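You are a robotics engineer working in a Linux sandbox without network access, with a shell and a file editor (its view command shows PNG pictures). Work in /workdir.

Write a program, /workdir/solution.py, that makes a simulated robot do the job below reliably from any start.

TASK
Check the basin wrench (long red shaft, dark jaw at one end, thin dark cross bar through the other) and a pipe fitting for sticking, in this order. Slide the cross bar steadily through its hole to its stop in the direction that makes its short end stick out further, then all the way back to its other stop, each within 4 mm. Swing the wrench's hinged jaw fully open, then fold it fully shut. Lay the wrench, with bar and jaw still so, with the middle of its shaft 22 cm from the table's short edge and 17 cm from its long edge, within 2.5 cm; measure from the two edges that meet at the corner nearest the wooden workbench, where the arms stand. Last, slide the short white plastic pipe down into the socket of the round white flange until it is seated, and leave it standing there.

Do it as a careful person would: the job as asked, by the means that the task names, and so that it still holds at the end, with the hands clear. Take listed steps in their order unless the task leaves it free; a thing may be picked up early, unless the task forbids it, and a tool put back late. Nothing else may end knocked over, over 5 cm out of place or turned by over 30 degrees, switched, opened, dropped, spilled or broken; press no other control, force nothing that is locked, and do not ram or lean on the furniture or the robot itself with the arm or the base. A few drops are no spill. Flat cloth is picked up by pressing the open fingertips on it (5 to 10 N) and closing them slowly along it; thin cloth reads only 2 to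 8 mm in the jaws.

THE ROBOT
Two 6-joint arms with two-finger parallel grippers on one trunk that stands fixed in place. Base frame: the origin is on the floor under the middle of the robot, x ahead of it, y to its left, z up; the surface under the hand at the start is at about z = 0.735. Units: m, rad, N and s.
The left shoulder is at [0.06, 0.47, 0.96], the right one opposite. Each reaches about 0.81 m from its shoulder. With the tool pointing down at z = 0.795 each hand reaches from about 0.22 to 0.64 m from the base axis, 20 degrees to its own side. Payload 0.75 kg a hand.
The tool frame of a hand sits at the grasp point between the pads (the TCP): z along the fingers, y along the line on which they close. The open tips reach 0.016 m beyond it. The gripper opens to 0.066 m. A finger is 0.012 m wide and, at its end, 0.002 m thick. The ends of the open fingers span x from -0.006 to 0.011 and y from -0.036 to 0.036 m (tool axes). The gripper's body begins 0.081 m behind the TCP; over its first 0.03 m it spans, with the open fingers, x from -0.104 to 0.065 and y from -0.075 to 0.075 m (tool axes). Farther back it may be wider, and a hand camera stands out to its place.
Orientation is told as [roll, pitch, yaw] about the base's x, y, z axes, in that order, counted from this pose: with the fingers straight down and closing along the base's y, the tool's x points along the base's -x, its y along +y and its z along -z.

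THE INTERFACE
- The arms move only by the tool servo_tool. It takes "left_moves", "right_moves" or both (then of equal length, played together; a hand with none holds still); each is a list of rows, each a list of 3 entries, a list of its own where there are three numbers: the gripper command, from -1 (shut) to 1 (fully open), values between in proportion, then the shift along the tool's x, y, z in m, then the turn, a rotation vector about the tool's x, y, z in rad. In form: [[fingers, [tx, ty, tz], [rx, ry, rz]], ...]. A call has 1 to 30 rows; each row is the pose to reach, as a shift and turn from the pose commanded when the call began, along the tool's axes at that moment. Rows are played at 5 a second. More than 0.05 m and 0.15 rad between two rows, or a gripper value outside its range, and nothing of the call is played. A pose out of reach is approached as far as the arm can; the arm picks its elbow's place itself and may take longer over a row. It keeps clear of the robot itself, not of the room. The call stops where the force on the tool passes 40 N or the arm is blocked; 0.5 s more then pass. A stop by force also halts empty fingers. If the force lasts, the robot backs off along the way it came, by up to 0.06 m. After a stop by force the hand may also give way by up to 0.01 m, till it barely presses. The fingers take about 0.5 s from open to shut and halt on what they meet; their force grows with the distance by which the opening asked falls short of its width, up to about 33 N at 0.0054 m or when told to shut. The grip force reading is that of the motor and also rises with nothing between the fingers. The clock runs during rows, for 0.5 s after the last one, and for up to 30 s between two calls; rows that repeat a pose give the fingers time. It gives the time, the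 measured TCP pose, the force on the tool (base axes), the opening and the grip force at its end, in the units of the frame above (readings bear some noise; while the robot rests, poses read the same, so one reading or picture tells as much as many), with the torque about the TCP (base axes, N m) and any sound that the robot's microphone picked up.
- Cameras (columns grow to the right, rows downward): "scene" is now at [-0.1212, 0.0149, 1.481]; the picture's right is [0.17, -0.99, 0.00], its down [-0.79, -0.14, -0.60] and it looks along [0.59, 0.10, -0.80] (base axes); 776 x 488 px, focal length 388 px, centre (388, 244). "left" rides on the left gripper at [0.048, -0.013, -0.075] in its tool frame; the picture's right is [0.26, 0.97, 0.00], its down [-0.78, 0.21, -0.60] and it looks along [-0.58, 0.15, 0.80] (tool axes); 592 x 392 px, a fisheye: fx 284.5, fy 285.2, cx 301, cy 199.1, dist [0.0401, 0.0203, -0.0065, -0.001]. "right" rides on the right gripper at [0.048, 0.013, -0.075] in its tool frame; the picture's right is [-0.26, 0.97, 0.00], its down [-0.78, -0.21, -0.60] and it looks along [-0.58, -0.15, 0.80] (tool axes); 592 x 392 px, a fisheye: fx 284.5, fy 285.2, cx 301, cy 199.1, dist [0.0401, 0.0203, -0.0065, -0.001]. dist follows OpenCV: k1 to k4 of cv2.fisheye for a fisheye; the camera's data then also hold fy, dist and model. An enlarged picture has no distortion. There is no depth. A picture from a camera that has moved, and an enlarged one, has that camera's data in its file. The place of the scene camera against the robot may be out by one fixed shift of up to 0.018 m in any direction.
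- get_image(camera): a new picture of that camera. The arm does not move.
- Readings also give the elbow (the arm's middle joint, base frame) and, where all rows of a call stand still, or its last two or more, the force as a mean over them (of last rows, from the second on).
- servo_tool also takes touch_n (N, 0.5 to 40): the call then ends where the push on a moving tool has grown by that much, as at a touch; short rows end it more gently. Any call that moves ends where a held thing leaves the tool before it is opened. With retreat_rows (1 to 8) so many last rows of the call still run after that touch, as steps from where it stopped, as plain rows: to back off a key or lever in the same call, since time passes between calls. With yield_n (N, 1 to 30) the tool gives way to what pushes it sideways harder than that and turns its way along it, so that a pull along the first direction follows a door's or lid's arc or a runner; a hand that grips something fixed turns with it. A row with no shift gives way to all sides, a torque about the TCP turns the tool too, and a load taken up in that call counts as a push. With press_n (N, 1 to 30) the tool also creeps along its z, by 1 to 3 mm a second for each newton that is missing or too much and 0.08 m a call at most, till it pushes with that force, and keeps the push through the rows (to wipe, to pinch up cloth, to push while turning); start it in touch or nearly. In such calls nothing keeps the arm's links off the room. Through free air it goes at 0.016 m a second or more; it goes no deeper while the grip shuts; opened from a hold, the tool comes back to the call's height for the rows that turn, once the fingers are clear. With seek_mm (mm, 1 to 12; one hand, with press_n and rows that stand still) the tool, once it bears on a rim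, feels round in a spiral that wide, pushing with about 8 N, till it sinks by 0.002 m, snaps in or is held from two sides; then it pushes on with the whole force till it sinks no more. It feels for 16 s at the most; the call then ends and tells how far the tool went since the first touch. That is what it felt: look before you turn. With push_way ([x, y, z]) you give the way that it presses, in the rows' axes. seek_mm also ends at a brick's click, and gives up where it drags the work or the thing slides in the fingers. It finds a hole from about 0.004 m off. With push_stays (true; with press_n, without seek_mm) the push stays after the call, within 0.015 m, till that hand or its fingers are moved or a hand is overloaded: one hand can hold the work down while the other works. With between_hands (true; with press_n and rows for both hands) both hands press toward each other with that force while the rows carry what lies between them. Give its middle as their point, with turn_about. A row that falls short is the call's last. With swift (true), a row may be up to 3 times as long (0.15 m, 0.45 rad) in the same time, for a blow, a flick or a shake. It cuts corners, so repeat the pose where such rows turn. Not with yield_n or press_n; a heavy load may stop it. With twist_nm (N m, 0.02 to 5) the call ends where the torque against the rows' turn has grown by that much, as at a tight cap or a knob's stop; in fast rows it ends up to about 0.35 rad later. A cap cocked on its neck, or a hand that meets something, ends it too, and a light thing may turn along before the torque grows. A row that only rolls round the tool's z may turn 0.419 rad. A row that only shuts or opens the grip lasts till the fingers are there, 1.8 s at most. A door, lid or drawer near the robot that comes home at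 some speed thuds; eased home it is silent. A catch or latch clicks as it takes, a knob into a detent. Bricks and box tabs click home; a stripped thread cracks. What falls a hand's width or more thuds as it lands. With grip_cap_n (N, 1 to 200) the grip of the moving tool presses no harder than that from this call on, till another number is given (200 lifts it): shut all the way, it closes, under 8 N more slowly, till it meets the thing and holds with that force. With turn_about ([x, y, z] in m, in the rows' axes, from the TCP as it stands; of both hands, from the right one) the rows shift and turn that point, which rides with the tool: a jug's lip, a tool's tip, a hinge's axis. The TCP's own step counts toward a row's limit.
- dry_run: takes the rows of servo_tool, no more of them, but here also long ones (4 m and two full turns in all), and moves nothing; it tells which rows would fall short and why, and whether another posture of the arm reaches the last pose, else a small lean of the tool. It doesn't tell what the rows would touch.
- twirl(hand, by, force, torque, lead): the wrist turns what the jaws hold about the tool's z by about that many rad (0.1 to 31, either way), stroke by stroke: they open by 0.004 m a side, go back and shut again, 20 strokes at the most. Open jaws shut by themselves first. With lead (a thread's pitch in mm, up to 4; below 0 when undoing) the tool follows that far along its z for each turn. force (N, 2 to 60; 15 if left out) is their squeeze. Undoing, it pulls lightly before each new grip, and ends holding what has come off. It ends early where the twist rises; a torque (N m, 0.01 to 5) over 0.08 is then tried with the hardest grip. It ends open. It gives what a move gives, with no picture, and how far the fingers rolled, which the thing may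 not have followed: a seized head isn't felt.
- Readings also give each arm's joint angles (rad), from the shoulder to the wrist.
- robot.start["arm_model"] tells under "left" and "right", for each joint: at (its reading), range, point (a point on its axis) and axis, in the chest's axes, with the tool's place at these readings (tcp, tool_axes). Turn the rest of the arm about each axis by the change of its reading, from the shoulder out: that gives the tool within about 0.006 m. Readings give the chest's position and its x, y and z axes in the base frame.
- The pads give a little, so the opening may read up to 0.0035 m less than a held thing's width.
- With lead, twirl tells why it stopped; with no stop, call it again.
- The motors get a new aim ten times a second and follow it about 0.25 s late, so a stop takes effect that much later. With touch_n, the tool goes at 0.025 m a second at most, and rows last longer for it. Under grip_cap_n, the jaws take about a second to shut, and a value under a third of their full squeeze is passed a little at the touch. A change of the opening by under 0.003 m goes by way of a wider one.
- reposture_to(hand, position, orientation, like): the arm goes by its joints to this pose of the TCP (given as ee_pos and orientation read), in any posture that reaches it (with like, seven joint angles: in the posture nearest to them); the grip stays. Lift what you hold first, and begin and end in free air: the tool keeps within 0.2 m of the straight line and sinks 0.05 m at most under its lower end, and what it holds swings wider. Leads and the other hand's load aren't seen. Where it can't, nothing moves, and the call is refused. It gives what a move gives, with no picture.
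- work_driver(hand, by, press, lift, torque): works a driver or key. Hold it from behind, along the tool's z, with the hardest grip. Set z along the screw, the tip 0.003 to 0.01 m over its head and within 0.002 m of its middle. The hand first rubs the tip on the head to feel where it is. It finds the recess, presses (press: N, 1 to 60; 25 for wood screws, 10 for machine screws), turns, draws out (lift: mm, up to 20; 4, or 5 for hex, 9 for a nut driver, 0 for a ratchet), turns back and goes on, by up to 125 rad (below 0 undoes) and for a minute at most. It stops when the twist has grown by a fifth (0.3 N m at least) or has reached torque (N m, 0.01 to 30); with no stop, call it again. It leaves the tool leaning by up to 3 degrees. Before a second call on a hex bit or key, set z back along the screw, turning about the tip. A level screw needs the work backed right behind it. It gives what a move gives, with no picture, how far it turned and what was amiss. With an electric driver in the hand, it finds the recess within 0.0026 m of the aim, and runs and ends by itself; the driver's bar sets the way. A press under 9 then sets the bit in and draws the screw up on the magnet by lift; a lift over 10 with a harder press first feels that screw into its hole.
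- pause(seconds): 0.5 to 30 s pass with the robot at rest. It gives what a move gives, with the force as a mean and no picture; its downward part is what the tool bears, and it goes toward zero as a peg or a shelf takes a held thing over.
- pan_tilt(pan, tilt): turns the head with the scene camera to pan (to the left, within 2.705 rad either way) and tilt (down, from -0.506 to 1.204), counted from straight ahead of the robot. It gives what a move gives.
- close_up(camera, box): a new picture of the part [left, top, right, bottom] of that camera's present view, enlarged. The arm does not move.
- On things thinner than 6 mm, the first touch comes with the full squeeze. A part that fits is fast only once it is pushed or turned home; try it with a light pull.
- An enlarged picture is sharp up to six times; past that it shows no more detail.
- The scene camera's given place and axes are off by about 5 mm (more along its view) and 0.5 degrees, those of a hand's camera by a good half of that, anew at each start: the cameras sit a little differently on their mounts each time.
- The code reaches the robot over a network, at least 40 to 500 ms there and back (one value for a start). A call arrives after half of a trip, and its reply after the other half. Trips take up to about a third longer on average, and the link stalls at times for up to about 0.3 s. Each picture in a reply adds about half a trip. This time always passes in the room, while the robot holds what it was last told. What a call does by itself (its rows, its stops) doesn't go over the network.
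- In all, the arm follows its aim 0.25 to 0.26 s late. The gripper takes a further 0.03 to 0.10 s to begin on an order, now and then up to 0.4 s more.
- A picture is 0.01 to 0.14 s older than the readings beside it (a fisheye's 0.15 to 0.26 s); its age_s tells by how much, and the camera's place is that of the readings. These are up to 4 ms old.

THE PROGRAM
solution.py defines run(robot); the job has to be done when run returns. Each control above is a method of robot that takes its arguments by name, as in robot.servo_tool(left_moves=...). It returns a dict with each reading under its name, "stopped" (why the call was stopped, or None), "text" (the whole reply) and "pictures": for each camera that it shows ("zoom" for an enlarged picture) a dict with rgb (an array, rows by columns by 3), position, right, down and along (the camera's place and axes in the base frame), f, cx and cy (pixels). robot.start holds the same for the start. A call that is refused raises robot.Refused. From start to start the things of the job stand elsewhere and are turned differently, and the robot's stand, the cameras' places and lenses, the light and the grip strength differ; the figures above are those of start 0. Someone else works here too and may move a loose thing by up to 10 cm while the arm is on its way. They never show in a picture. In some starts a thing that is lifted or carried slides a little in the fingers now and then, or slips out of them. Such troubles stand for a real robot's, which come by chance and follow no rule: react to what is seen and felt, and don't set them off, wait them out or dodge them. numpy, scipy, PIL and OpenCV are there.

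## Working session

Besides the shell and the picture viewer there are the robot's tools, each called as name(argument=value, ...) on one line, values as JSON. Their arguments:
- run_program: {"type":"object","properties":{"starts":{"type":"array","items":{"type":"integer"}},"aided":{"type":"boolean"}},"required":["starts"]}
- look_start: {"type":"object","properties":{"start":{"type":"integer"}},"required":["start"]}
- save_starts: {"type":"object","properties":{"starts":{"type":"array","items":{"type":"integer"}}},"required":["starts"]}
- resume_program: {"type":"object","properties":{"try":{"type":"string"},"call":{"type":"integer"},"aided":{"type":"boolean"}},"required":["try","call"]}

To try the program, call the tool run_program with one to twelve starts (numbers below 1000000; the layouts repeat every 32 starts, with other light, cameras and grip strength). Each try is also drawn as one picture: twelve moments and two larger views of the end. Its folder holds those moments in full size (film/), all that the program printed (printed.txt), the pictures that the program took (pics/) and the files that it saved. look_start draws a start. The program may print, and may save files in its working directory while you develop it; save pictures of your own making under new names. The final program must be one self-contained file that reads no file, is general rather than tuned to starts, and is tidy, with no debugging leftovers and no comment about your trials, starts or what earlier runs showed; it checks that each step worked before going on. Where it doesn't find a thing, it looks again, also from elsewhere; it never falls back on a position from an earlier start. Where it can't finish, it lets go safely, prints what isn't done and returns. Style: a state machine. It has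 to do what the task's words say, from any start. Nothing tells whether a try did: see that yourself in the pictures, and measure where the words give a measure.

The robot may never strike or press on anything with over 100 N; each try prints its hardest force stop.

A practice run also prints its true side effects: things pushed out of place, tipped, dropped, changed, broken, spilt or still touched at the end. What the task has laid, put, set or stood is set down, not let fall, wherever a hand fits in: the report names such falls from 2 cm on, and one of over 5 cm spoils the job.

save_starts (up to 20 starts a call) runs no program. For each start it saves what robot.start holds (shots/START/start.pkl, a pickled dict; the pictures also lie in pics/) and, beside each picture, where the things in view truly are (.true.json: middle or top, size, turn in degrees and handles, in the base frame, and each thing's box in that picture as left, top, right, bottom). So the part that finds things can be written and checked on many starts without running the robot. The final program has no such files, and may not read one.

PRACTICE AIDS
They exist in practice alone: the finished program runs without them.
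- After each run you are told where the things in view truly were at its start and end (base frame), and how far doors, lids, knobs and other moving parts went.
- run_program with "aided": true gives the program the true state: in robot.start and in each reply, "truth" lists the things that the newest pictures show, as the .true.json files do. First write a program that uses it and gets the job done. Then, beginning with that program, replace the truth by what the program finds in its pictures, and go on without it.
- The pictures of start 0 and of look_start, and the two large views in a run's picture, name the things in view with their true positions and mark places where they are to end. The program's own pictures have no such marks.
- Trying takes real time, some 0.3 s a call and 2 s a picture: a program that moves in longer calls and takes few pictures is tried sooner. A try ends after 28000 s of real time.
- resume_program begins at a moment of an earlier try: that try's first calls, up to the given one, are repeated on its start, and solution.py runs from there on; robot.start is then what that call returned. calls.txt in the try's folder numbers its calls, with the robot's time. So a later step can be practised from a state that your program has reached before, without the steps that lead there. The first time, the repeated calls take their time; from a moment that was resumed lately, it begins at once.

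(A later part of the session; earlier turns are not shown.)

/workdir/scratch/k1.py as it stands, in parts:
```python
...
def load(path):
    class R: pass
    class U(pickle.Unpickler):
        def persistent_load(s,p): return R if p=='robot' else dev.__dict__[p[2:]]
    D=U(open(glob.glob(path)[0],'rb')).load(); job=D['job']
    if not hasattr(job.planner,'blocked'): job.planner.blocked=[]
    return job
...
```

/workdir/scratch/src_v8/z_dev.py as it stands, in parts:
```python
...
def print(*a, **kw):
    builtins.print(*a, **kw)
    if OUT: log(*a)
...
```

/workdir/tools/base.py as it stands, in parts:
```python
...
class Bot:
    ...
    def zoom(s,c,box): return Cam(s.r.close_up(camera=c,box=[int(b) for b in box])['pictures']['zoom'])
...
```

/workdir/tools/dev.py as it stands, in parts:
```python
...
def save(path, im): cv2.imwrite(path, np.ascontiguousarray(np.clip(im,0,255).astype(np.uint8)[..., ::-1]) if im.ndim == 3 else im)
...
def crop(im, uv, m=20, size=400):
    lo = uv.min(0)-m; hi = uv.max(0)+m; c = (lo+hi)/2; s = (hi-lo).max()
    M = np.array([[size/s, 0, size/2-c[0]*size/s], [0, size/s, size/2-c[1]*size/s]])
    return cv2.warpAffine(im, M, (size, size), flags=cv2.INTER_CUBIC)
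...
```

run_program(starts=[200,201,202,203,204,205,206,207,208,209,210,211])

```text
start 200: the program ran to its end; ended at 341 s after 159 calls; force stops 0; side effects: emery strip tipped; emery strip was pushed out of place; picture: runs/049_start200/film.png
truly, at the start (base frame, m): wrench cross bar middle [0.275, 0.003, 0.744], slid to 0.008 (shut 0.0, open 0.03); wrench jaw middle [0.494, 0.17, 0.746], turned to 0.2 degrees (shut 0.0, open 60.0); basin wrench middle [0.386, 0.075, 0.745], turned 46.0 degrees; white pipe stub middle [0.456, -0.203, 0.746], turned 134.0 degrees; socket flange middle [0.462, 0.018, 0.751], turned 44.0 degrees; bagged supply tube middle [0.379, 0.251, 0.745], turned 43.0 degrees; large roller wheel middle [0.537, 0.104, 0.747], turned to 0.7 degrees (shut 0.0, open 360.0); brad box middle [0.604, 0.317, 0.746], turned 108.0 degrees; spline roller middle [0.625, 0.099, 0.747], turned -3.0 degrees; torpedo level middle [0.683, 0.198, 0.747], turned 136.0 degrees; solder spool middle [0.681, 0.29, 0.756], turned 5.0 degrees; midget wrench pouch middle [0.622, 0.021, 0.738], turned 44.0 degrees; large screwdriver middle [0.639, 0.158, 0.748], turned 153.0 degrees; small roller wheel middle [0.713, 0.095, 0.747], turned to 0.4 degrees (shut 0.0, open 360.0); bagged drain plug middle [0.765, 0.209, 0.775], turned -45.0 degrees; rubber eraser block middle [0.552, -0.177, 0.747], turned 35.0 degrees
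truly, at the end (base frame, m): wrench cross bar middle [0.312, -0.046, 0.744], slid to 0.0004 (shut 0.0, open 0.03); wrench jaw middle [0.494, 0.163, 0.746], turned to 0.0 degrees (shut 0.0, open 60.0); basin wrench middle [0.41, 0.045, 0.745], turned 60.0 degrees; folding table top [0.778, -0.141, 0.735], turned -45.0 degrees; white pipe stub middle [0.468, 0.022, 0.796], turned 101.0 degrees; socket flange middle [0.468, 0.022, 0.751], turned 44.0 degrees; bagged supply tube middle [0.379, 0.251, 0.745], turned 43.0 degrees
truly, parts that move: wrench cross bar slides from 0 (shut) to 30 (open) mm: 8 at the start, -0 to 30 on the way, 0.4 at the end; wrench jaw turns from 0 (shut) to 60 (open) degrees: 0.2 at the start, -0 to 60 on the way, 0 at the end; large roller wheel turns from 0 (shut) to 360 (open) degrees: 0.7 at the start, 0.7 to 0.7 on the way, 0.7 at the end; small roller wheel turns from 0 (shut) to 360 (open) degrees: 0.4 at the start, 0.4 to 0.4 on the way, 0.4 at the end
The job is done.

start 201: the program ran to its end; ended at 442 s after 184 calls; force stops 0; side effects: none; picture: runs/049_start201/film.png
truly, at the start (base frame, m): wrench cross bar middle [0.279, 0.003, 0.744], slid to 0.008 (shut 0.0, open 0.03); wrench jaw middle [0.498, 0.17, 0.746], turned to 0.2 degrees (shut 0.0, open 60.0); basin wrench middle [0.39, 0.075, 0.745], turned 46.0 degrees; white pipe stub middle [0.387, -0.086, 0.746], turned -31.0 degrees; socket flange middle [0.495, -0.028, 0.751], turned 36.0 degrees; bagged supply tube middle [0.379, 0.251, 0.745], turned 43.0 degrees; brad box middle [0.604, 0.317, 0.746], turned 108.0 degrees; large roller wheel middle [0.537, 0.104, 0.747], turned to 0.7 degrees (shut 0.0, open 360.0);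 solder spool middle [0.681, 0.29, 0.756], turned 5.0 degrees; spline roller middle [0.625, 0.099, 0.747], turned -3.0 degrees; torpedo level middle [0.683, 0.198, 0.747], turned 136.0 degrees; rubber eraser block middle [0.552, -0.177, 0.747], turned 35.0 degrees; large screwdriver middle [0.639, 0.158, 0.748], turned 153.0 degrees; square key middle [0.58, -0.175, 0.742], turned -56.0 degrees; rubber stopper middle [0.574, -0.202, 0.746], turned 45.0 degrees; midget wrench pouch middle [0.622, 0.021, 0.738], turned 44.0 degrees
truly, at the end (base frame, m): wrench cross bar middle [0.277, 0.048, 0.744], slid to 0.0 (shut 0.0, open 0.03); wrench jaw middle [0.553, 0.056, 0.746], turned to -0.0 degrees (shut 0.0, open 60.0); basin wrench middle [0.41, 0.037, 0.745], turned 12.0 degrees; folding table top [0.778, -0.141, 0.735], turned -45.0 degrees; white pipe stub middle [0.502, -0.023, 0.796], turned -65.0 degrees; socket flange middle [0.502, -0.023, 0.751], turned 34.0 degrees; bagged supply tube middle [0.379, 0.251, 0.745], turned 43.0 degrees
truly, parts that move: wrench cross bar slides from 0 (shut) to 30 (open) mm: 8 at the start, -0 to 30 on the way, 0 at the end; wrench jaw turns from 0 (shut) to 60 (open) degrees: 0.2 at the start, -0 to 60 on the way, -0 at the end; large roller wheel turns from 0 (shut) to 360 (open) degrees: 0.7 at the start, 0.7 to 0.7 on the way, 0.7 at the end; small roller wheel turns from 0 (shut) to 360 (open) degrees: 0.4 at the start, 0.4 to 0.4 on the way, 0.4 at the end; left tool box latch turns from 0 (shut) to 100 (open) degrees: 84 at the start, 84 to 84 on the way, 84 at the end
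The job is done.

start 202: the program ran to its end; ended at 444 s after 212 calls; force stops 0; side effects: none; picture: runs/049_start202/film.png
truly, at the start (base frame, m): wrench cross bar middle [0.323, 0.077, 0.744], slid to 0.008 (shut 0.0, open 0.03); wrench jaw middle [0.542, 0.244, 0.746], turned to 0.2 degrees (shut 0.0, open 60.0); basin wrench middle [0.433, 0.149, 0.745], turned 46.0 degrees; white pipe stub middle [0.3, -0.055, 0.746], turned -35.0 degrees; socket flange middle [0.451, -0.003, 0.751], turned 16.0 degrees; bagged supply tube middle [0.379, 0.251, 0.745], turned 43.0 degrees; brad box middle [0.604, 0.318, 0.746], turned 108.0 degrees; large roller wheel middle [0.536, 0.103, 0.747], turned to 0.8 degrees (shut 0.0, open 360.0); solder spool middle [0.681, 0.29, 0.756], turned 5.0 degrees; rubber stopper middle [0.574, -0.202, 0.746], turned 45.0 degrees; steel coupler middle [0.604, -0.176, 0.744], turned 45.0 degrees; torpedo level middle [0.683, 0.199, 0.747], turned 136.0 degrees; midget wrench pouch middle [0.622, 0.021, 0.738], turned 44.0 degrees; spline roller middle [0.625, 0.099, 0.747], turned -3.0 degrees; large socket middle [0.637, -0.143, 0.748], turned 45.0 degrees; large screwdriver middle [0.639, 0.158, 0.748], turned 153.0 degrees
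truly, at the end (base frame, m): wrench cross bar middle [0.299, -0.031, 0.744], slid to 0.0 (shut 0.0, open 0.03); wrench jaw middle [0.51, 0.147, 0.746], turned to 0.0 degrees (shut 0.0, open 60.0); basin wrench middle [0.41, 0.044, 0.745], turned 51.0 degrees; folding table top [0.778, -0.141, 0.735], turned -45.0 degrees; white pipe stub middle [0.454, -0.002, 0.796], turned -66.0 degrees; socket flange middle [0.454, -0.003, 0.751], turned 16.0 degrees; bagged supply tube middle [0.379, 0.253, 0.745], turned 43.0 degrees
truly, parts that move: wrench cross bar slides from 0 (shut) to 30 (open) mm: 8 at the start, -0 to 30 on the way, 0 at the end; wrench jaw turns from 0 (shut) to 60 (open) degrees: 0.2 at the start, 0 to 60 on the way, 0 at the end; large roller wheel turns from 0 (shut) to 360 (open) degrees: 0.8 at the start, 0.8 to 0.8 on the way, 0.8 at the end; small roller wheel turns from 0 (shut) to 360 (open) degrees: 0.1 at the start, 0.1 to 0.1 on the way, 0.1 at the end; left tool box latch turns from 0 (shut) to 100 (open) degrees: 84 at the start, 84 to 84 on the way, 84 at the end
The job is done.

start 203: the program ran to its end; ended at 469 s after 200 calls; force stops 0; side effects: none; picture: runs/049_start203/film.png
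truly, at the start (base frame, m): wrench cross bar middle [0.235, 0.009, 0.744], slid to 0.008 (shut 0.0, open 0.03); wrench jaw middle [0.454, 0.176, 0.746], turned to 0.2 degrees (shut 0.0, open 60.0); basin wrench middle [0.346, 0.08, 0.745], turned 46.0 degrees; white pipe stub middle [0.348, -0.066, 0.746], turned -176.0 degrees; socket flange middle [0.47, 0.016, 0.751], turned 144.0 degrees; bagged supply tube middle [0.379, 0.251, 0.745], turned 43.0 degrees; brad box middle [0.604, 0.317, 0.746], turned 108.0 degrees; large roller wheel middle [0.537, 0.104, 0.747], turned to 0.7 degrees (shut 0.0, open 360.0); solder spool middle [0.681, 0.29, 0.756], turned 5.0 degrees; torpedo level middle [0.683, 0.198, 0.747], turned 136.0 degrees; spline roller middle [0.625, 0.099, 0.747], turned -3.0 degrees; large screwdriver middle [0.639, 0.158, 0.748], turned 153.0 degrees; rubber eraser block middle [0.552, -0.177, 0.747], turned 35.0 degrees; bagged drain plug middle [0.765, 0.209, 0.775], turned -45.0 degrees
truly, at the end (base frame, m): wrench cross bar middle [0.321, -0.043, 0.744], slid to 0.0004 (shut 0.0, open 0.03); wrench jaw middle [0.497, 0.17, 0.746], turned to 0.0 degrees (shut 0.0, open 60.0); basin wrench middle [0.416, 0.05, 0.745], turned 61.0 degrees; folding table top [0.778, -0.141, 0.735], turned -45.0 degrees; white pipe stub middle [0.47, 0.017, 0.796], turned 103.0 degrees; socket flange middle [0.47, 0.017, 0.751], turned 145.0 degrees; bagged supply tube middle [0.379, 0.251, 0.745], turned 43.0 degrees
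truly, parts that move: wrench cross bar slides from 0 (shut) to 30 (open) mm: 8 at the start, -0 to 30 on the way, 0.4 at the end; wrench jaw turns from 0 (shut) to 60 (open) degrees: 0.2 at the start, -0 to 60 on the way, 0 at the end; large roller wheel turns from 0 (shut) to 360 (open) degrees: 0.7 at the start, 0.7 to 0.7 on the way, 0.7 at the end; small roller wheel turns from 0 (shut) to 360 (open) degrees: 0.4 at the start, 0.4 to 0.4 on the way, 0.4 at the end; left tool box latch turns from 0 (shut) to 100 (open) degrees: 84 at the start, 84 to 84 on the way, 84 at the end
The job is done.

start 204: the program ran to its end; ended at 385 s after 187 calls; force stops 0; side effects: none; picture: runs/049_start204/film.png
truly, at the start (base frame, m): wrench cross bar middle [0.241, 0.063, 0.744], slid to 0.008 (shut 0.0, open 0.03); wrench jaw middle [0.46, 0.229, 0.746], turned to 0.2 degrees (shut 0.0, open 60.0); basin wrench middle [0.352, 0.134, 0.745], turned 46.0 degrees; white pipe stub middle [0.351, -0.069, 0.746], turned 53.0 degrees; socket flange middle [0.501, -0.068, 0.751], turned -131.0 degrees; bagged supply tube middle [0.379, 0.251, 0.745], turned 43.0 degrees; brad box middle [0.604, 0.317, 0.746], turned 108.0 degrees; large roller wheel middle [0.537, 0.104, 0.747], turned to 0.7 degrees (shut 0.0, open 360.0); solder spool middle [0.681, 0.29, 0.756], turned 5.0 degrees; torpedo level middle [0.683, 0.198, 0.747], turned 136.0 degrees; rubber eraser block middle [0.552, -0.177, 0.747], turned 35.0 degrees; spline roller middle [0.625, 0.099, 0.747], turned -3.0 degrees; square key middle [0.58, -0.175, 0.742], turned -56.0 degrees; midget wrench pouch middle [0.622, 0.021, 0.738], turned 44.0 degrees; large screwdriver middle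 [0.639, 0.158, 0.748], turned 153.0 degrees; rubber stopper middle [0.574, -0.202, 0.746], turned 45.0 degrees
truly, at the end (base frame, m): wrench cross bar middle [0.279, 0.052, 0.744], slid to 0.0005 (shut 0.0, open 0.03); wrench jaw middle [0.555, 0.056, 0.746], turned to 0.0 degrees (shut 0.0, open 60.0); basin wrench middle [0.412, 0.04, 0.745], turned 11.0 degrees; white pipe stub middle [0.504, -0.063, 0.796], turned -74.0 degrees; socket flange middle [0.504, -0.063, 0.751], turned -130.0 degrees; bagged supply tube middle [0.379, 0.251, 0.745], turned 43.0 degrees
truly, parts that move: wrench cross bar slides from 0 (shut) to 30 (open) mm: 8 at the start, -0 to 30 on the way, 0.5 at the end; wrench jaw turns from 0 (shut) to 60 (open) degrees: 0.2 at the start, -0 to 60 on the way, 0 at the end; large roller wheel turns from 0 (shut) to 360 (open) degrees: 0.7 at the start, 0.7 to 22.5 on the way, 22.5 at the end; small roller wheel turns from 0 (shut) to 360 (open) degrees: 0.4 at the start, 0.4 to 0.4 on the way, 0.4 at the end; left tool box latch turns from 0 (shut) to 100 (open) degrees: 84 at the start, 84 to 84 on the way, 84 at the end
Trouble: the basin wrench is not where it was
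The job is done.

start 205: the program ran to its end; ended at 322 s after 156 calls; force stops 0; side effects: none; picture: runs/049_start205/film.png
truly, at the start (base frame, m): wrench cross bar middle [0.231, 0.023, 0.744], slid to 0.008 (shut 0.0, open 0.03); wrench jaw middle [0.45, 0.19, 0.746], turned to 0.2 degrees (shut 0.0, open 60.0); basin wrench middle [0.342, 0.094, 0.745], turned 46.0 degrees; white pipe stub middle [0.438, -0.064, 0.746], turned -138.0 degrees; socket flange middle [0.438, 0.071, 0.751], turned 30.0 degrees; rubber eraser block middle [0.517, -0.142, 0.747], turned 35.0 degrees; bagged supply tube middle [0.344, 0.286, 0.745], turned 43.0 degrees; square key middle [0.544, -0.14, 0.742], turned -56.0 degrees; rubber stopper middle [0.539, -0.167, 0.746], turned 45.0 degrees; large roller wheel middle [0.501, 0.14, 0.747], turned to 0.7 degrees (shut 0.0, open 360.0); brad box middle [0.569, 0.353, 0.746], turned 108.0 degrees; steel coupler middle [0.569, -0.141, 0.744], turned 45.0 degrees; rubber washer middle [0.587, -0.12, 0.74], turned 45.0 degrees; large socket middle [0.601, -0.108, 0.748], turned 45.0 degrees; midget wrench pouch middle [0.587, 0.056, 0.738], turned 44.0 degrees; solder spool middle [0.645, 0.325, 0.756], turned 5.0 degrees
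truly, at the end (base frame, m): wrench cross bar middle [0.337, -0.053, 0.744], slid to 0.0001 (shut 0.0, open 0.03); wrench jaw middle [0.382, 0.22, 0.746], turned to 0.0 degrees (shut 0.0, open 60.0); basin wrench middle [0.373, 0.076, 0.745], turned 91.0 degrees; folding table top [0.742, -0.106, 0.735], turned -45.0 degrees; white pipe stub middle [0.436, 0.069, 0.796], turned 153.0 degrees; socket flange middle [0.436, 0.068, 0.751], turned 30.0 degrees; bagged supply tube middle [0.344, 0.286, 0.745], turned 43.0 degrees
truly, parts that move: wrench cross bar slides from 0 (shut) to 30 (open) mm: 8 at the start, -0 to 30 on the way, 0.1 at the end; wrench jaw turns from 0 (shut) to 60 (open) degrees: 0.2 at the start, 0 to 60 on the way, 0 at the end; large roller wheel turns from 0 (shut) to 360 (open) degrees: 0.7 at the start, 0.7 to 0.7 on the way, 0.7 at the end; left tool box latch turns from 0 (shut) to 100 (open) degrees: 84 at the start, 84 to 84 on the way, 84 at the end; small roller wheel turns from 0 (shut) to 360 (open) degrees: 0.4 at the start, 0.4 to 0.4 on the way, 0.4 at the end
The job is done.

start 206: the program ran to its end; ended at 453 s after 220 calls; force stops 1, the hardest at 40 N; side effects: none; picture: runs/049_start206/film.png
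truly, at the start (base frame, m): wrench cross bar middle [0.267, 0.042, 0.744], slid to 0.008 (shut 0.0, open 0.03); wrench jaw middle [0.486, 0.209, 0.746], turned to 0.2 degrees (shut 0.0, open 60.0); basin wrench middle [0.378, 0.113, 0.745], turned 46.0 degrees; white pipe stub middle [0.325, -0.073, 0.746], turned 134.0 degrees; socket flange middle [0.449, 0.015, 0.751], turned 45.0 degrees; bagged supply tube middle [0.379, 0.251, 0.745], turned 43.0 degrees; large roller wheel middle [0.537, 0.104, 0.747], turned to 0.7 degrees (shut 0.0, open 360.0); rubber eraser block middle [0.552, -0.177, 0.747], turned 35.0 degrees; brad box middle [0.604, 0.317, 0.746], turned 108.0 degrees; square key middle [0.58, -0.175, 0.742], turned -56.0 degrees; carpenter pencil middle [0.604, -0.139, 0.741], turned 27.0 degrees; rubber stopper middle [0.574, -0.202, 0.746], turned 45.0 degrees; midget wrench pouch middle [0.622, 0.021, 0.738], turned 44.0 degrees; brass slug middle [0.6, -0.157, 0.741], turned 45.0 degrees; steel coupler middle [0.604, -0.177, 0.744], turned 45.0 degrees; spline roller middle [0.625, 0.099, 0.747], turned -3.0 degrees
truly, at the end (base frame, m): wrench cross bar middle [0.321, -0.048, 0.744], slid to 0.0003 (shut 0.0, open 0.03); wrench jaw middle [0.502, 0.161, 0.746], turned to -0.0 degrees (shut 0.0, open 60.0); basin wrench middle [0.419, 0.043, 0.745], turned 60.0 degrees; folding table top [0.778, -0.141, 0.735], turned -45.0 degrees; white pipe stub middle [0.477, 0.008, 0.796], turned 105.0 degrees; socket flange middle [0.477, 0.008, 0.751], turned 46.0 degrees; bagged supply tube middle [0.379, 0.251, 0.745], turned 43.0 degrees
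truly, parts that move: wrench cross bar slides from 0 (shut) to 30 (open) mm: 8 at the start, -0 to 30 on the way, 0.3 at the end; wrench jaw turns from 0 (shut) to 60 (open) degrees: 0.2 at the start, -0 to 60 on the way, -0 at the end; large roller wheel turns from 0 (shut) to 360 (open) degrees: 0.7 at the start, 0.7 to 0.7 on the way, 0.7 at the end; small roller wheel turns from 0 (shut) to 360 (open) degrees: 0.4 at the start, 0.4 to 0.4 on the way, 0.4 at the end; left tool box latch turns from 0 (shut) to 100 (open) degrees: 84 at the start, 84 to 84 on the way, 84 at the end
Trouble: the right arm was stopped: stopped in row 3 (right hand): the force on the tool passed its limit at 40 N (the readings are from after the stop); the commanded pose is now the measured one
The job is done.

start 207: the program ran to its end; ended at 372 s after 180 calls; force stops 0; side effects: none; picture: runs/049_start207/film.png
truly, at the start (base frame, m): wrench cross bar middle [0.239, 0.049, 0.744], slid to 0.008 (shut 0.0, open 0.03); wrench jaw middle [0.458, 0.216, 0.746], turned to 0.2 degrees (shut 0.0, open 60.0); basin wrench middle [0.35, 0.121, 0.745], turned 46.0 degrees; white pipe stub middle [0.301, -0.054, 0.746], turned -72.0 degrees; socket flange middle [0.512, -0.052, 0.751], turned 42.0 degrees; bagged supply tube middle [0.379, 0.251, 0.745], turned 43.0 degrees; brad box middle [0.604, 0.318, 0.746], turned 108.0 degrees; large roller wheel middle [0.537, 0.104, 0.747], turned to 0.7 degrees (shut 0.0, open 360.0); rubber eraser block middle [0.552, -0.177, 0.747], turned 35.0 degrees; solder spool middle [0.681, 0.29, 0.756], turned 5.0 degrees; square key middle [0.58, -0.175, 0.742], turned -56.0 degrees; rubber stopper middle [0.574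, -0.202, 0.746], turned 45.0 degrees; carpenter pencil middle [0.604, -0.139, 0.741], turned 27.0 degrees; torpedo level middle [0.683, 0.199, 0.747], turned 136.0 degrees; spline roller middle [0.625, 0.1, 0.747], turned -3.0 degrees; steel coupler middle [0.604, -0.176, 0.744], turned 45.0 degrees
truly, at the end (base frame, m): wrench cross bar middle [0.404, -0.1, 0.744], slid to 0.0 (shut 0.0, open 0.03); wrench jaw middle [0.379, 0.175, 0.746], turned to 0.0 degrees (shut 0.0, open 60.0); basin wrench middle [0.406, 0.034, 0.745], turned 106.0 degrees; white pipe stub middle [0.511, -0.048, 0.796], turned 101.0 degrees; socket flange middle [0.511, -0.048, 0.751], turned 42.0 degrees; bagged supply tube middle [0.379, 0.251, 0.745], turned 43.0 degrees
truly, parts that move: wrench cross bar slides from 0 (shut) to 30 (open) mm: 8 at the start, -0 to 30 on the way, 0 at the end; wrench jaw turns from 0 (shut) to 60 (open) degrees: 0.2 at the start, -0 to 60 on the way, 0 at the end; large roller wheel turns from 0 (shut) to 360 (open) degrees: 0.7 at the start, 0.7 to 0.7 on the way, 0.7 at the end; small roller wheel turns from 0 (shut) to 360 (open) degrees: 0.4 at the start, 0.4 to 0.4 on the way, 0.4 at the end; left tool box latch turns from 0 (shut) to 100 (open) degrees: 84 at the start, 84 to 84 on the way, 84 at the end
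Trouble: the wrench is not found
Trouble: the wrench is not found
Trouble: the basin wrench is not where it was
The job is done.

start 208: the program ran to its end; ended at 407 s after 173 calls; force stops 0; side effects: none; picture: runs/049_start208/film.png
truly, at the start (base frame, m): wrench cross bar middle [0.298, 0.009, 0.744], slid to 0.008 (shut 0.0, open 0.03); wrench jaw middle [0.517, 0.176, 0.746], turned to 0.2 degrees (shut 0.0, open 60.0); basin wrench middle [0.409, 0.081, 0.745], turned 46.0 degrees; white pipe stub middle [0.456, -0.153, 0.746], turned 33.0 degrees; socket flange middle [0.453, -0.008, 0.751], turned -24.0 degrees; bagged supply tube middle [0.379, 0.251, 0.745], turned 43.0 degrees; brad box middle [0.604, 0.317, 0.746], turned 108.0 degrees; rubber eraser block middle [0.552, -0.177, 0.747], turned 35.0 degrees; solder spool middle [0.681, 0.29, 0.756], turned 5.0 degrees; large roller wheel middle [0.537, 0.104, 0.747], turned to 0.7 degrees (shut 0.0, open 360.0); square key middle [0.58, -0.175, 0.742], turned -56.0 degrees; rubber stopper middle [0.574, -0.202, 0.746], turned 45.0 degrees; carpenter pencil middle [0.604, -0.139, 0.741], turned 27.0 degrees; brass slug middle [0.6, -0.157, 0.741], turned 45.0 degrees; steel coupler middle [0.604, -0.177, 0.744], turned 45.0 degrees; torpedo level middle [0.683, 0.198, 0.747], turned 136.0 degrees
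truly, at the end (base frame, m): wrench cross bar middle [0.314, -0.046, 0.744], slid to 0.0 (shut 0.0, open 0.03); wrench jaw middle [0.495, 0.162, 0.746], turned to 0.0 degrees (shut 0.0, open 60.0); basin wrench middle [0.412, 0.045, 0.745], turned 60.0 degrees; white pipe stub middle [0.455, -0.009, 0.796], turned -21.0 degrees; socket flange middle [0.455, -0.009, 0.751], turned -25.0 degrees; bagged supply tube middle [0.379, 0.251, 0.745], turned 43.0 degrees
truly, parts that move: wrench cross bar slides from 0 (shut) to 30 (open) mm: 8 at the start, -0 to 30 on the way, 0 at the end; wrench jaw turns from 0 (shut) to 60 (open) degrees: 0.2 at the start, 0 to 60 on the way, 0 at the end; large roller wheel turns from 0 (shut) to 360 (open) degrees: 0.7 at the start, 0.7 to 0.7 on the way, 0.7 at the end; small roller wheel turns from 0 (shut) to 360 (open) degrees: 0.4 at the start, 0.4 to 0.4 on the way, 0.4 at the end
The job is done.

start 209: the program ran to its end; ended at 365 s after 182 calls; force stops 0; side effects: none; picture: runs/049_start209/film.png
truly, at the start (base frame, m): wrench cross bar middle [0.246, -0.012, 0.744], slid to 0.008 (shut 0.0, open 0.03); wrench jaw middle [0.465, 0.155, 0.746], turned to 0.2 degrees (shut 0.0, open 60.0); basin wrench middle [0.357, 0.06, 0.745], turned 46.0 degrees; white pipe stub middle [0.39, -0.124, 0.746], turned 102.0 degrees; socket flange middle [0.447, 0.02, 0.751], turned 87.0 degrees; bagged supply tube middle [0.379, 0.251, 0.745], turned 43.0 degrees; rubber eraser block middle [0.552, -0.177, 0.747], turned 35.0 degrees; brad box middle [0.604, 0.317, 0.746], turned 108.0 degrees; large roller wheel middle [0.537, 0.104, 0.747], turned to 0.7 degrees (shut 0.0, open 360.0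); square key middle [0.58, -0.175, 0.742], turned -56.0 degrees; rubber stopper middle [0.574, -0.202, 0.746], turned 45.0 degrees; dark nut middle [0.588, -0.166, 0.741], turned 45.0 degrees; carpenter pencil middle [0.604, -0.139, 0.741], turned 27.0 degrees; brass slug middle [0.6, -0.157, 0.741], turned 45.0 degrees; steel coupler middle [0.604, -0.177, 0.744], turned 45.0 degrees; solder spool middle [0.681, 0.29, 0.756], turned 5.0 degrees
truly, at the end (base frame, m): wrench cross bar middle [0.301, -0.015, 0.744], slid to 0.0001 (shut 0.0, open 0.03); wrench jaw middle [0.527, 0.144, 0.746], turned to -0.0 degrees (shut 0.0, open 60.0); basin wrench middle [0.418, 0.049, 0.745], turned 46.0 degrees; white pipe stub middle [0.469, 0.01, 0.796], turned -69.0 degrees; socket flange middle [0.469, 0.01, 0.751], turned 88.0 degrees; bagged supply tube middle [0.379, 0.251, 0.745], turned 43.0 degrees
truly, parts that move: wrench cross bar slides from 0 (shut) to 30 (open) mm: 8 at the start, -0 to 30 on the way, 0.1 at the end; wrench jaw turns from 0 (shut) to 60 (open) degrees: 0.2 at the start, -0 to 60 on the way, -0 at the end; large roller wheel turns from 0 (shut) to 360 (open) degrees: 0.7 at the start, -0.9 to 0.7 on the way, -0.9 at the end; small roller wheel turns from 0 (shut) to 360 (open) degrees: 0.4 at the start, 0.4 to 0.4 on the way, 0.4 at the end; left tool box latch turns from 0 (shut) to 100 (open) degrees: 84 at the start, 84 to 84 on the way, 84 at the end
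The job is done.

start 210: the program ran to its end; ended at 380 s after 175 calls; force stops 0; side effects: none; picture: runs/049_start210/film.png
truly, at the start (base frame, m): wrench cross bar middle [0.338, -0.007, 0.744], slid to 0.008 (shut 0.0, open 0.03); wrench jaw middle [0.557, 0.159, 0.746], turned to 0.2 degrees (shut 0.0, open 60.0); basin wrench middle [0.449, 0.064, 0.745], turned 46.0 degrees; white pipe stub middle [0.394, -0.111, 0.746], turned -172.0 degrees; socket flange middle [0.491, -0.04, 0.751], turned 133.0 degrees; bagged supply tube middle [0.379, 0.251, 0.745], turned 43.0 degrees; large roller wheel middle [0.537, 0.104, 0.747], turned to 0.7 degrees (shut 0.0, open 360.0); brad box middle [0.604, 0.317, 0.746], turned 108.0 degrees; rubber eraser block middle [0.552, -0.177, 0.747], turned 35.0 degrees; spline roller middle [0.625, 0.099, 0.747], turned -3.0 degrees; solder spool middle [0.681, 0.29, 0.756], turned 5.0 degrees; rubber stopper middle [0.574, -0.202, 0.746], turned 45.0 degrees; torpedo level middle [0.683, 0.198, 0.747], turned 136.0 degrees; carpenter pencil middle [0.604, -0.139, 0.741], turned 27.0 degrees; midget wrench pouch middle [0.622, 0.021, 0.738], turned 44.0 degrees; steel coupler middle [0.604, -0.177, 0.744], turned 45.0 degrees
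truly, at the end (base frame, m): wrench cross bar middle [0.312, -0.044, 0.744], slid to 0.0006 (shut 0.0, open 0.03); wrench jaw middle [0.501, 0.157, 0.746], turned to -0.0 degrees (shut 0.0, open 60.0); basin wrench middle [0.413, 0.043, 0.745], turned 57.0 degrees; white pipe stub middle [0.527, -0.076, 0.796], turned 93.0 degrees; socket flange middle [0.527, -0.076, 0.751], turned 134.0 degrees; bagged supply tube middle [0.379, 0.251, 0.745], turned 43.0 degrees
truly, parts that move: wrench cross bar slides from 0 (shut) to 30 (open) mm: 8 at the start, -0 to 30 on the way, 0.6 at the end; wrench jaw turns from 0 (shut) to 60 (open) degrees: 0.2 at the start, -0 to 60 on the way, -0 at the end; large roller wheel turns from 0 (shut) to 360 (open) degrees: 0.7 at the start, 0.7 to 0.7 on the way, 0.7 at the end; small roller wheel turns from 0 (shut) to 360 (open) degrees: 0.4 at the start, 0.4 to 0.4 on the way, 0.4 at the end; left tool box latch turns from 0 (shut) to 100 (open) degrees: 84 at the start, 84 to 84 on the way, 84 at the end
The job is done.

start 211: the program ran to its end; ended at 419 s after 202 calls; force stops 0; side effects: none; picture: runs/049_start211/film.png
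truly, at the start (base frame, m): wrench cross bar middle [0.304, 0.068, 0.744], slid to 0.008 (shut 0.0, open 0.03); wrench jaw middle [0.523, 0.234, 0.746], turned to 0.2 degrees (shut 0.0, open 60.0); basin wrench middle [0.415, 0.139, 0.745], turned 46.0 degrees; white pipe stub middle [0.384, -0.049, 0.746], turned -117.0 degrees; socket flange middle [0.511, 0.027, 0.751], turned -45.0 degrees; bagged supply tube middle [0.379, 0.251, 0.745], turned 43.0 degrees; brad box middle [0.604, 0.318, 0.746], turned 108.0 degrees; solder spool middle [0.681, 0.29, 0.756], turned 5.0 degrees; large roller wheel middle [0.537, 0.104, 0.747], turned to 0.7 degrees (shut 0.0, open 360.0); torpedo level middle [0.683, 0.199, 0.747], turned 136.0 degrees; spline roller middle [0.625, 0.1, 0.747], turned -3.0 degrees; bagged drain plug middle [0.765, 0.21, 0.775], turned -45.0 degrees; large screwdriver middle [0.639, 0.158, 0.748], turned 153.0 degrees; rubber eraser block middle [0.552, -0.177, 0.747], turned 35.0 degrees
truly, at the end (base frame, m): wrench cross bar middle [0.437, -0.094, 0.744], slid to 0.0001 (shut 0.0, open 0.03); wrench jaw middle [0.371, 0.174, 0.746], turned to 0.6 degrees (shut 0.0, open 60.0); basin wrench middle [0.419, 0.038, 0.745], turned 115.0 degrees; folding table top [0.778, -0.141, 0.735], turned -45.0 degrees; white pipe stub middle [0.514, 0.024, 0.796], turned 131.0 degrees; socket flange middle [0.514, 0.024, 0.751], turned -43.0 degrees; bagged supply tube middle [0.378, 0.252, 0.745], turned 43.0 degrees
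truly, parts that move: wrench cross bar slides from 0 (shut) to 30 (open) mm: 8 at the start, -0 to 30 on the way, 0.1 at the end; wrench jaw turns from 0 (shut) to 60 (open) degrees: 0.2 at the start, -0 to 60 on the way, 0.6 at the end; large roller wheel turns from 0 (shut) to 360 (open) degrees: 0.7 at the start, 0.7 to 0.7 on the way, 0.7 at the end; small roller wheel turns from 0 (shut) to 360 (open) degrees: 0.4 at the start, 0.4 to 0.4 on the way, 0.4 at the end; left tool box latch turns from 0 (shut) to 100 (open) degrees: 84 at the start, 84 to 84 on the way, 84 at the end
Trouble: the fingers missed the basin wrench
Trouble: the left arm was stopped: stopped in row 10 (left hand): the held thing left the tool; the commanded pose is now the measured one
The job is done.
```

View /workdir/runs/049_start200/film.png

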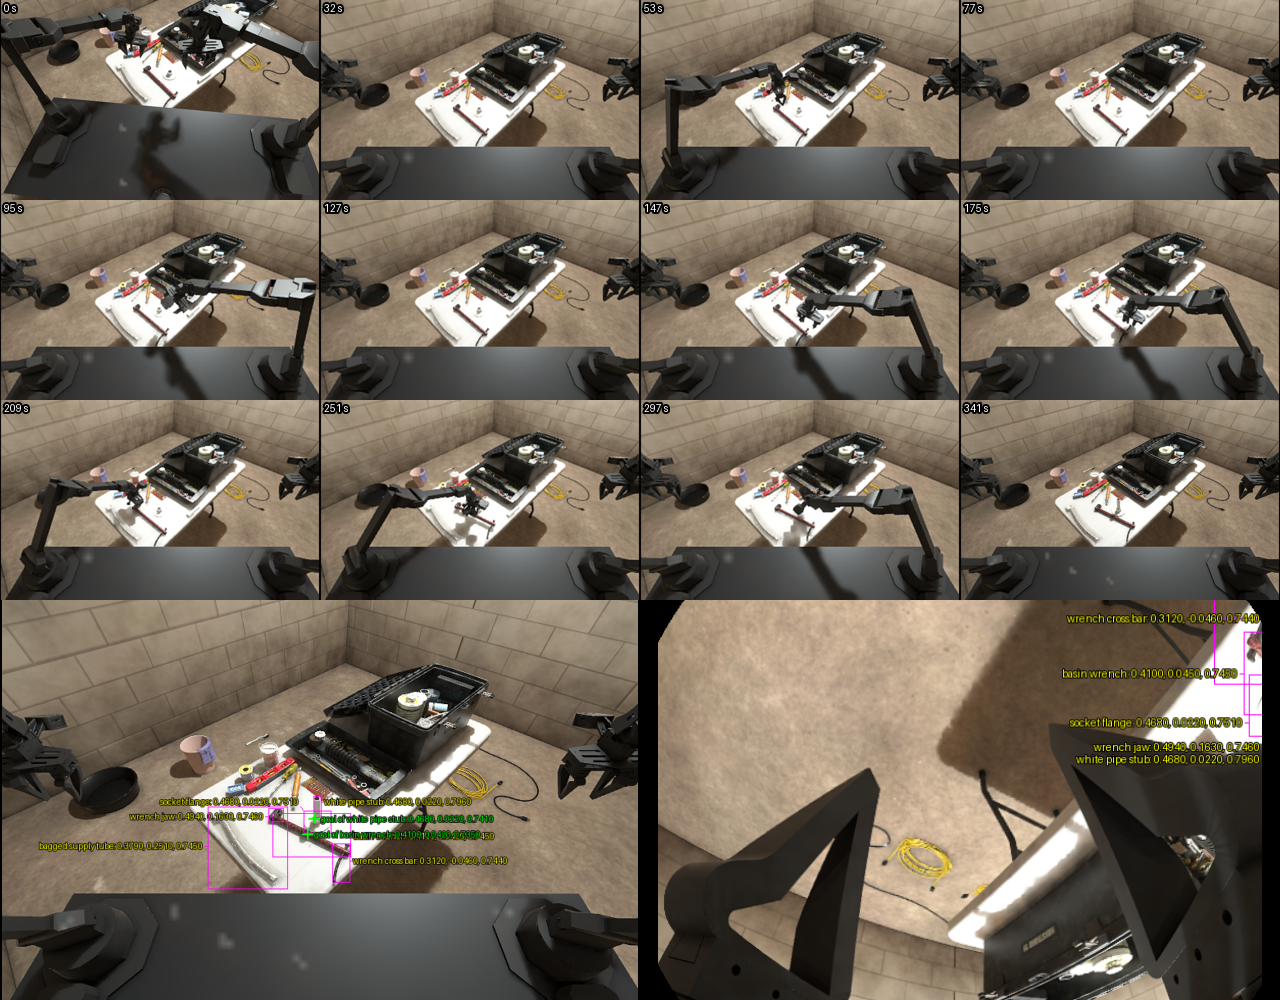

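```bash
cd /workdir; ls runs/049_start200 runs/049_start200/film runs/049_start200/pics | head -120; cut -c1-160 runs/049_start200/calls.txt | head -30
```

```text
runs/049_start200:
calls.txt
film
film.png
pics
printed.txt
solution.py

runs/049_start200/film:
00_0s.png
01_32s.png
02_53s.png
03_77s.png
04_95s.png
05_127s.png
06_147s.png
07_175s.png
08_209s.png
09_251s.png
10_297s.png
11_341s.png

runs/049_start200/pics:
000_left.json
000_left.png
000_right.json
000_right.png
000_scene.json
000_scene.png
005_zoom.json
005_zoom.png
006_zoom.json
006_zoom.png
007_zoom.json
007_zoom.png
008_zoom.json
008_zoom.png
009_zoom.json
009_zoom.png
011_zoom.json
011_zoom.png
013_zoom.json
013_zoom.png
016_zoom.json
016_zoom.png
018_zoom.json
018_zoom.png
021_zoom.json
021_zoom.png
023_zoom.json
023_zoom.png
026_zoom.json
026_zoom.png
028_zoom.json
028_zoom.png
031_zoom.json
031_zoom.png
033_zoom.json
033_zoom.png
036_zoom.json
036_zoom.png
038_zoom.json
038_zoom.png
039_zoom.json
039_zoom.png
040_zoom.json
040_zoom.png
044_zoom.json
044_zoom.png
046_zoom.json
046_zoom.png
049_zoom.json
049_zoom.png
051_zoom.json
051_zoom.png
054_zoom.json
054_zoom.png
056_zoom.json
056_zoom.png
058_zoom.json
058_zoom.png
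061_zoom.json
061_zoom.png
063_zoom.json
063_zoom.png
065_zoom.json
065_zoom.png
066_zoom.json
066_zoom.png
067_zoom.json
067_zoom.png
068_zoom.json
068_zoom.png
069_zoom.json
069_zoom.png
070_zoom.json
070_zoom.png
071_zoom.json
071_zoom.png
074_zoom.json
074_zoom.png
089_zoom.json
089_zoom.png
091_zoom.json
091_zoom.png
105_zoom.json
105_zoom.png
109_zoom.json
109_zoom.png
118_zoom.json
118_zoom.png
125_zoom.json
125_zoom.png
128_zoom.json
128_zoom.png
145_zoom.json
145_zoom.png
148_zoom.json
148_zoom.png
149_zoom.json
1 3.9 s servo_tool
2 8.6 s servo_tool
3 9.9 s pan_tilt
4 10.1 s close_up
5 10.8 s close_up
6 11.1 s close_up
7 11.3 s close_up
8 20.5 s close_up
9 31.8 s close_up
10 33.1 s close_up
11 38.0 s servo_tool
12 38.2 s close_up
13 41.6 s servo_tool
14 41.7 s close_up
15 44.3 s servo_tool
16 44.5 s close_up
17 47.7 s servo_tool
18 47.8 s close_up
19 52.8 s servo_tool
20 53.0 s close_up
21 56.2 s servo_tool
22 56.3 s close_up
23 58.7 s servo_tool
24 58.8 s close_up
25 62.8 s servo_tool
26 63.0 s close_up
27 67.5 s servo_tool
28 76.8 s close_up
29 78.1 s close_up
30 81.9 s close_up
```

```bash
cd /workdir; grep -l -i emery shots/*/pics/*.json shots/*/*.json 2>/dev/null | head -5; grep -rhi -o 'emery[^}]*}' shots/8 2>/dev/null | head -3; python3 - <<'EOF'
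import json,glob
for f in sorted(glob.glob('shots/*/pics/*.true.json'))[:400]:
    d=json.load(open(f))
    L=d if isinstance(d,list) else d.get('things',d)
    for t in L:
        if 'emery' in str(t).lower(): print(f,t); break
EOF
ls runs/049_start200/pics/*.png | tr '\n' ' '
```

```text
runs/049_start200/pics/000_left.png runs/049_start200/pics/000_right.png runs/049_start200/pics/000_scene.png runs/049_start200/pics/005_zoom.png runs/049_start200/pics/006_zoom.png runs/049_start200/pics/007_zoom.png runs/049_start200/pics/008_zoom.png runs/049_start200/pics/009_zoom.png runs/049_start200/pics/011_zoom.png runs/049_start200/pics/013_zoom.png runs/049_start200/pics/016_zoom.png runs/049_start200/pics/018_zoom.png runs/049_start200/pics/021_zoom.png runs/049_start200/pics/023_zoom.png runs/049_start200/pics/026_zoom.png runs/049_start200/pics/028_zoom.png runs/049_start200/pics/031_zoom.png runs/049_start200/pics/033_zoom.png runs/049_start200/pics/036_zoom.png runs/049_start200/pics/038_zoom.png runs/049_start200/pics/039_zoom.png runs/049_start200/pics/040_zoom.png runs/049_start200/pics/044_zoom.png runs/049_start200/pics/046_zoom.png runs/049_start200/pics/049_zoom.png runs/049_start200/pics/051_zoom.png runs/049_start200/pics/054_zoom.png runs/049_start200/pics/056_zoom.png runs/049_start200/pics/058_zoom.png runs/049_start200/pics/061_zoom.png runs/049_start200/pics/063_zoom.png runs/049_start200/pics/065_zoom.png runs/049_start200/pics/066_zoom.png runs/049_start200/pics/067_zoom.png runs/049_start200/pics/068_zoom.png runs/049_start200/pics/069_zoom.png runs/049_start200/pics/070_zoom.png runs/049_start200/pics/071_zoom.png runs/049_start200/pics/074_zoom.png runs/049_start200/pics/089_zoom.png runs/049_start200/pics/091_zoom.png runs/049_start200/pics/105_zoom.png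 runs/049_start200/pics/109_zoom.png runs/049_start200/pics/118_zoom.png runs/049_start200/pics/125_zoom.png runs/049_start200/pics/128_zoom.png runs/049_start200/pics/145_zoom.png runs/049_start200/pics/148_zoom.png runs/049_start200/pics/149_zoom.png runs/049_start200/pics/150_zoom.png runs/049_start200/pics/151_zoom.png runs/049_start200/pics/152_zoom.png runs/049_start200/pics/153_zoom.png runs/049_start200/pics/154_zoom.png runs/049_start200/pics/156_zoom.png runs/049_start200/pics/169_zoom.png runs/049_start200/pics/180_zoom.png runs/049_start200/pics/189_zoom.png runs/049_start200/pics/190_zoom.png 
```

```bash
cd /workdir; python3 - <<'EOF'
import json,glob
import numpy as np
for f in sorted(glob.glob('runs/049_start200/pics/*zoom.json')):
    d=json.load(open(f)); print(f[-13:-10], np.round(d['position'],2), round(d['f']), end=' | ')
EOF
```

```text
005 [-0.11 -0.    1.49] 348 | 006 [-0.11 -0.    1.49] 983 | 007 [-0.11 -0.    1.49] 983 | 008 [-0.11 -0.    1.49] 983 | 009 [-0.11 -0.    1.49] 1241 | 011 [-0.11 -0.    1.49] 1269 | 013 [-0.11 -0.    1.49] 4858 | 016 [0.31 0.11 0.95] 228 | 018 [0.26 0.03 0.94] 228 | 021 [0.26 0.07 0.96] 228 | 023 [0.23 0.07 0.88] 228 | 026 [0.4  0.17 0.99] 228 | 028 [0.35 0.18 0.94] 228 | 031 [0.4  0.19 0.91] 228 | 033 [0.27 0.17 0.93] 228 | 036 [-0.11 -0.    1.49] 1269 | 038 [-0.11 -0.    1.49] 4858 | 039 [-0.11 -0.    1.49] 1269 | 040 [-0.11 -0.    1.49] 4858 | 044 [ 0.3  -0.06  0.93] 228 | 046 [ 0.41 -0.11  0.92] 228 | 049 [ 0.38 -0.11  0.95] 228 | 051 [ 0.4  -0.12  0.89] 228 | 054 [ 0.21 -0.02  0.94] 228 | 056 [ 0.28 -0.01  0.94] 228 | 058 [0.24 0.01 0.89] 228 | 061 [ 0.28 -0.09  0.93] 228 | 063 [-0.11 -0.    1.49] 1269 | 065 [-0.11 -0.    1.49] 4858 | 066 [-0.11 -0.    1.49] 998 | 067 [-0.11 -0.    1.49] 998 | 068 [-0.11 -0.    1.49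] 998 | 069 [-0.11 -0.    1.49] 1269 | 070 [-0.11 -0.    1.49] 4858 | 071 [-0.11 -0.    1.49] 2882 | 074 [0.3  0.01 0.88] 228 | 089 [ 0.32 -0.01  0.88] 228 | 091 [ 0.32 -0.01  0.88] 228 | 105 [0.3  0.02 0.89] 228 | 109 [0.45 0.2  0.88] 228 | 118 [0.46 0.17 0.82] 228 | 125 [0.45 0.2  0.88] 228 | 128 [0.42 0.15 0.87] 228 | 145 [0.43 0.11 0.88] 228 | 148 [-0.11 -0.    1.49] 1308 | 149 [-0.11 -0.    1.49] 998 | 150 [-0.11 -0.    1.49] 998 | 151 [-0.11 -0.    1.49] 998 | 152 [-0.11 -0.    1.49] 1318 | 153 [-0.11 -0.    1.49] 4858 | 154 [-0.11 -0.    1.49] 2834 | 156 [ 0.4  -0.12  0.85] 228 | 169 [ 0.44 -0.    0.94] 347 | 180 [ 0.42 -0.01  0.89] 347 | 189 [-0.11 -0.    1.49] 2073 | 190 [-0.11 -0.    1.49] 1318 | 
```

```bash
cd /workdir; python3 - <<'EOF'
from PIL import Image
P='runs/049_start200/pics/%03d_zoom.png'
ims=[Image.open(P%i) for i in (6,66,149,189)]
print([i.size for i in ims])
W=max(i.size[0] for i in ims); H=max(i.size[1] for i in ims)
o=Image.new('RGB',(2*W,2*H))
for k,i in enumerate(ims): o.paste(i,((k%2)*W,(k//2)*H))
o.save('scratch/v1.png')
EOF
```

```text
[(776, 488), (776, 488), (776, 488), (776, 488)]
```

View /workdir/scratch/v1.png

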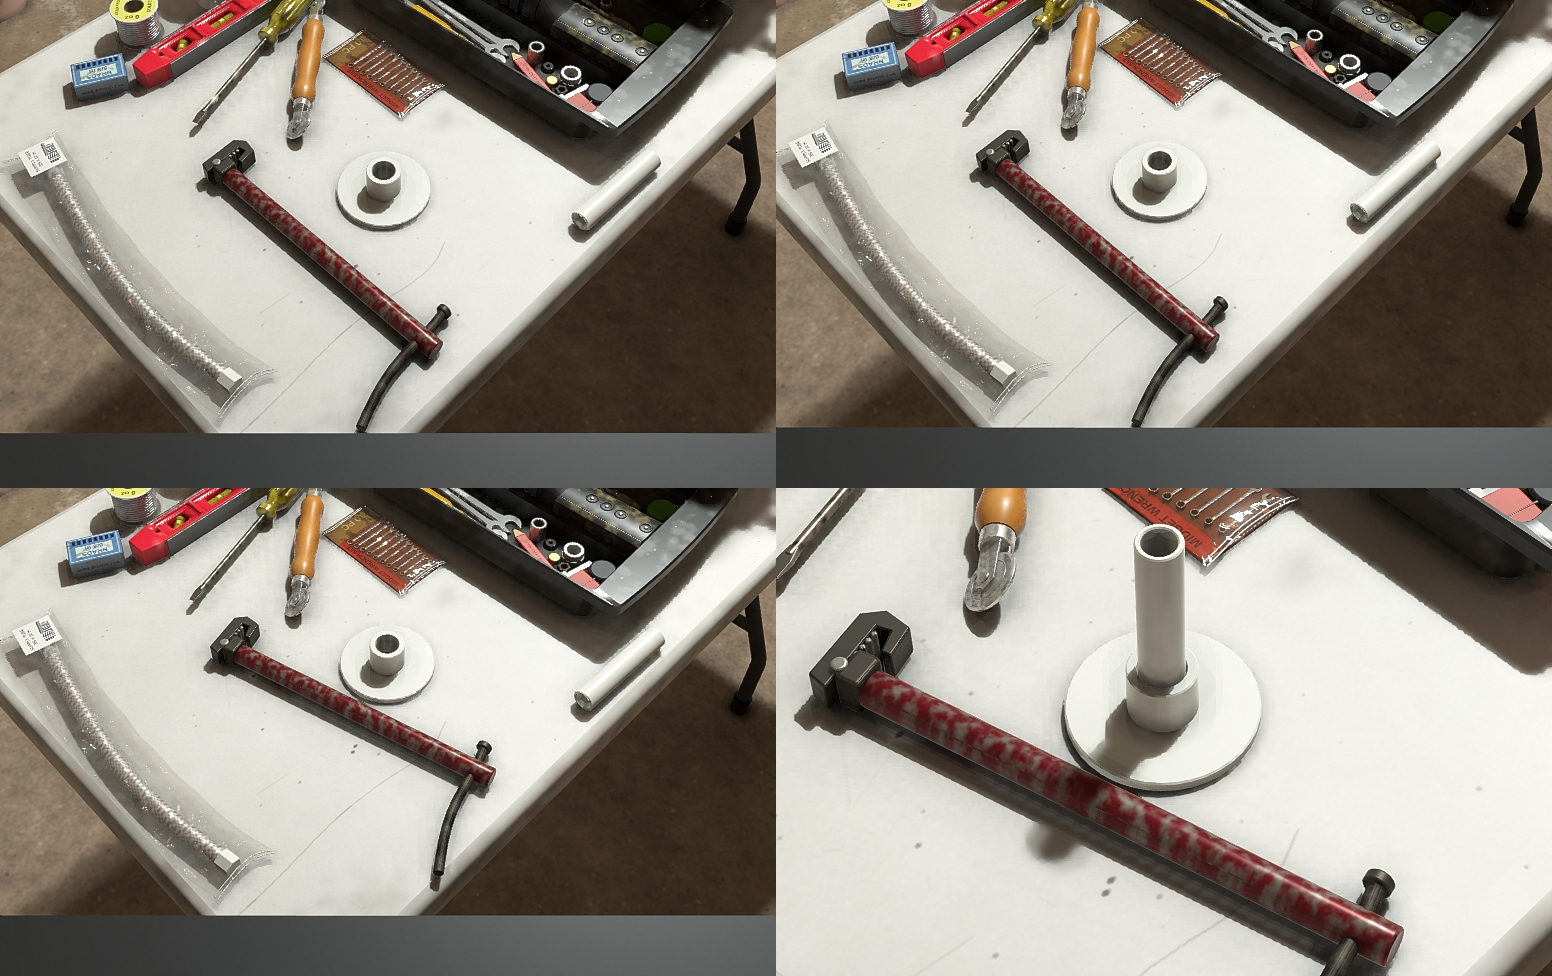

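```bash
cd /workdir; python3 - <<'EOF'
from PIL import Image
R='runs/049_start200/'
ims=[Image.open(R+'film/'+n) for n in ('05_127s.png','09_251s.png','10_297s.png','11_341s.png')]
print([i.size for i in ims])
s=ims[0].size[0]/776
box=[int(v*s) for v in (340,70,620,300)]
ims=[i.crop(box).resize((784,644),Image.LANCZOS) for i in ims]
o=Image.new('RGB',(2*784,2*644))
for k,i in enumerate(ims): o.paste(i,((k%2)*784,(k//2)*644))
o.save('scratch/v1.png')
EOF
```

```text
[(640, 400), (640, 400), (640, 400), (640, 400)]
```

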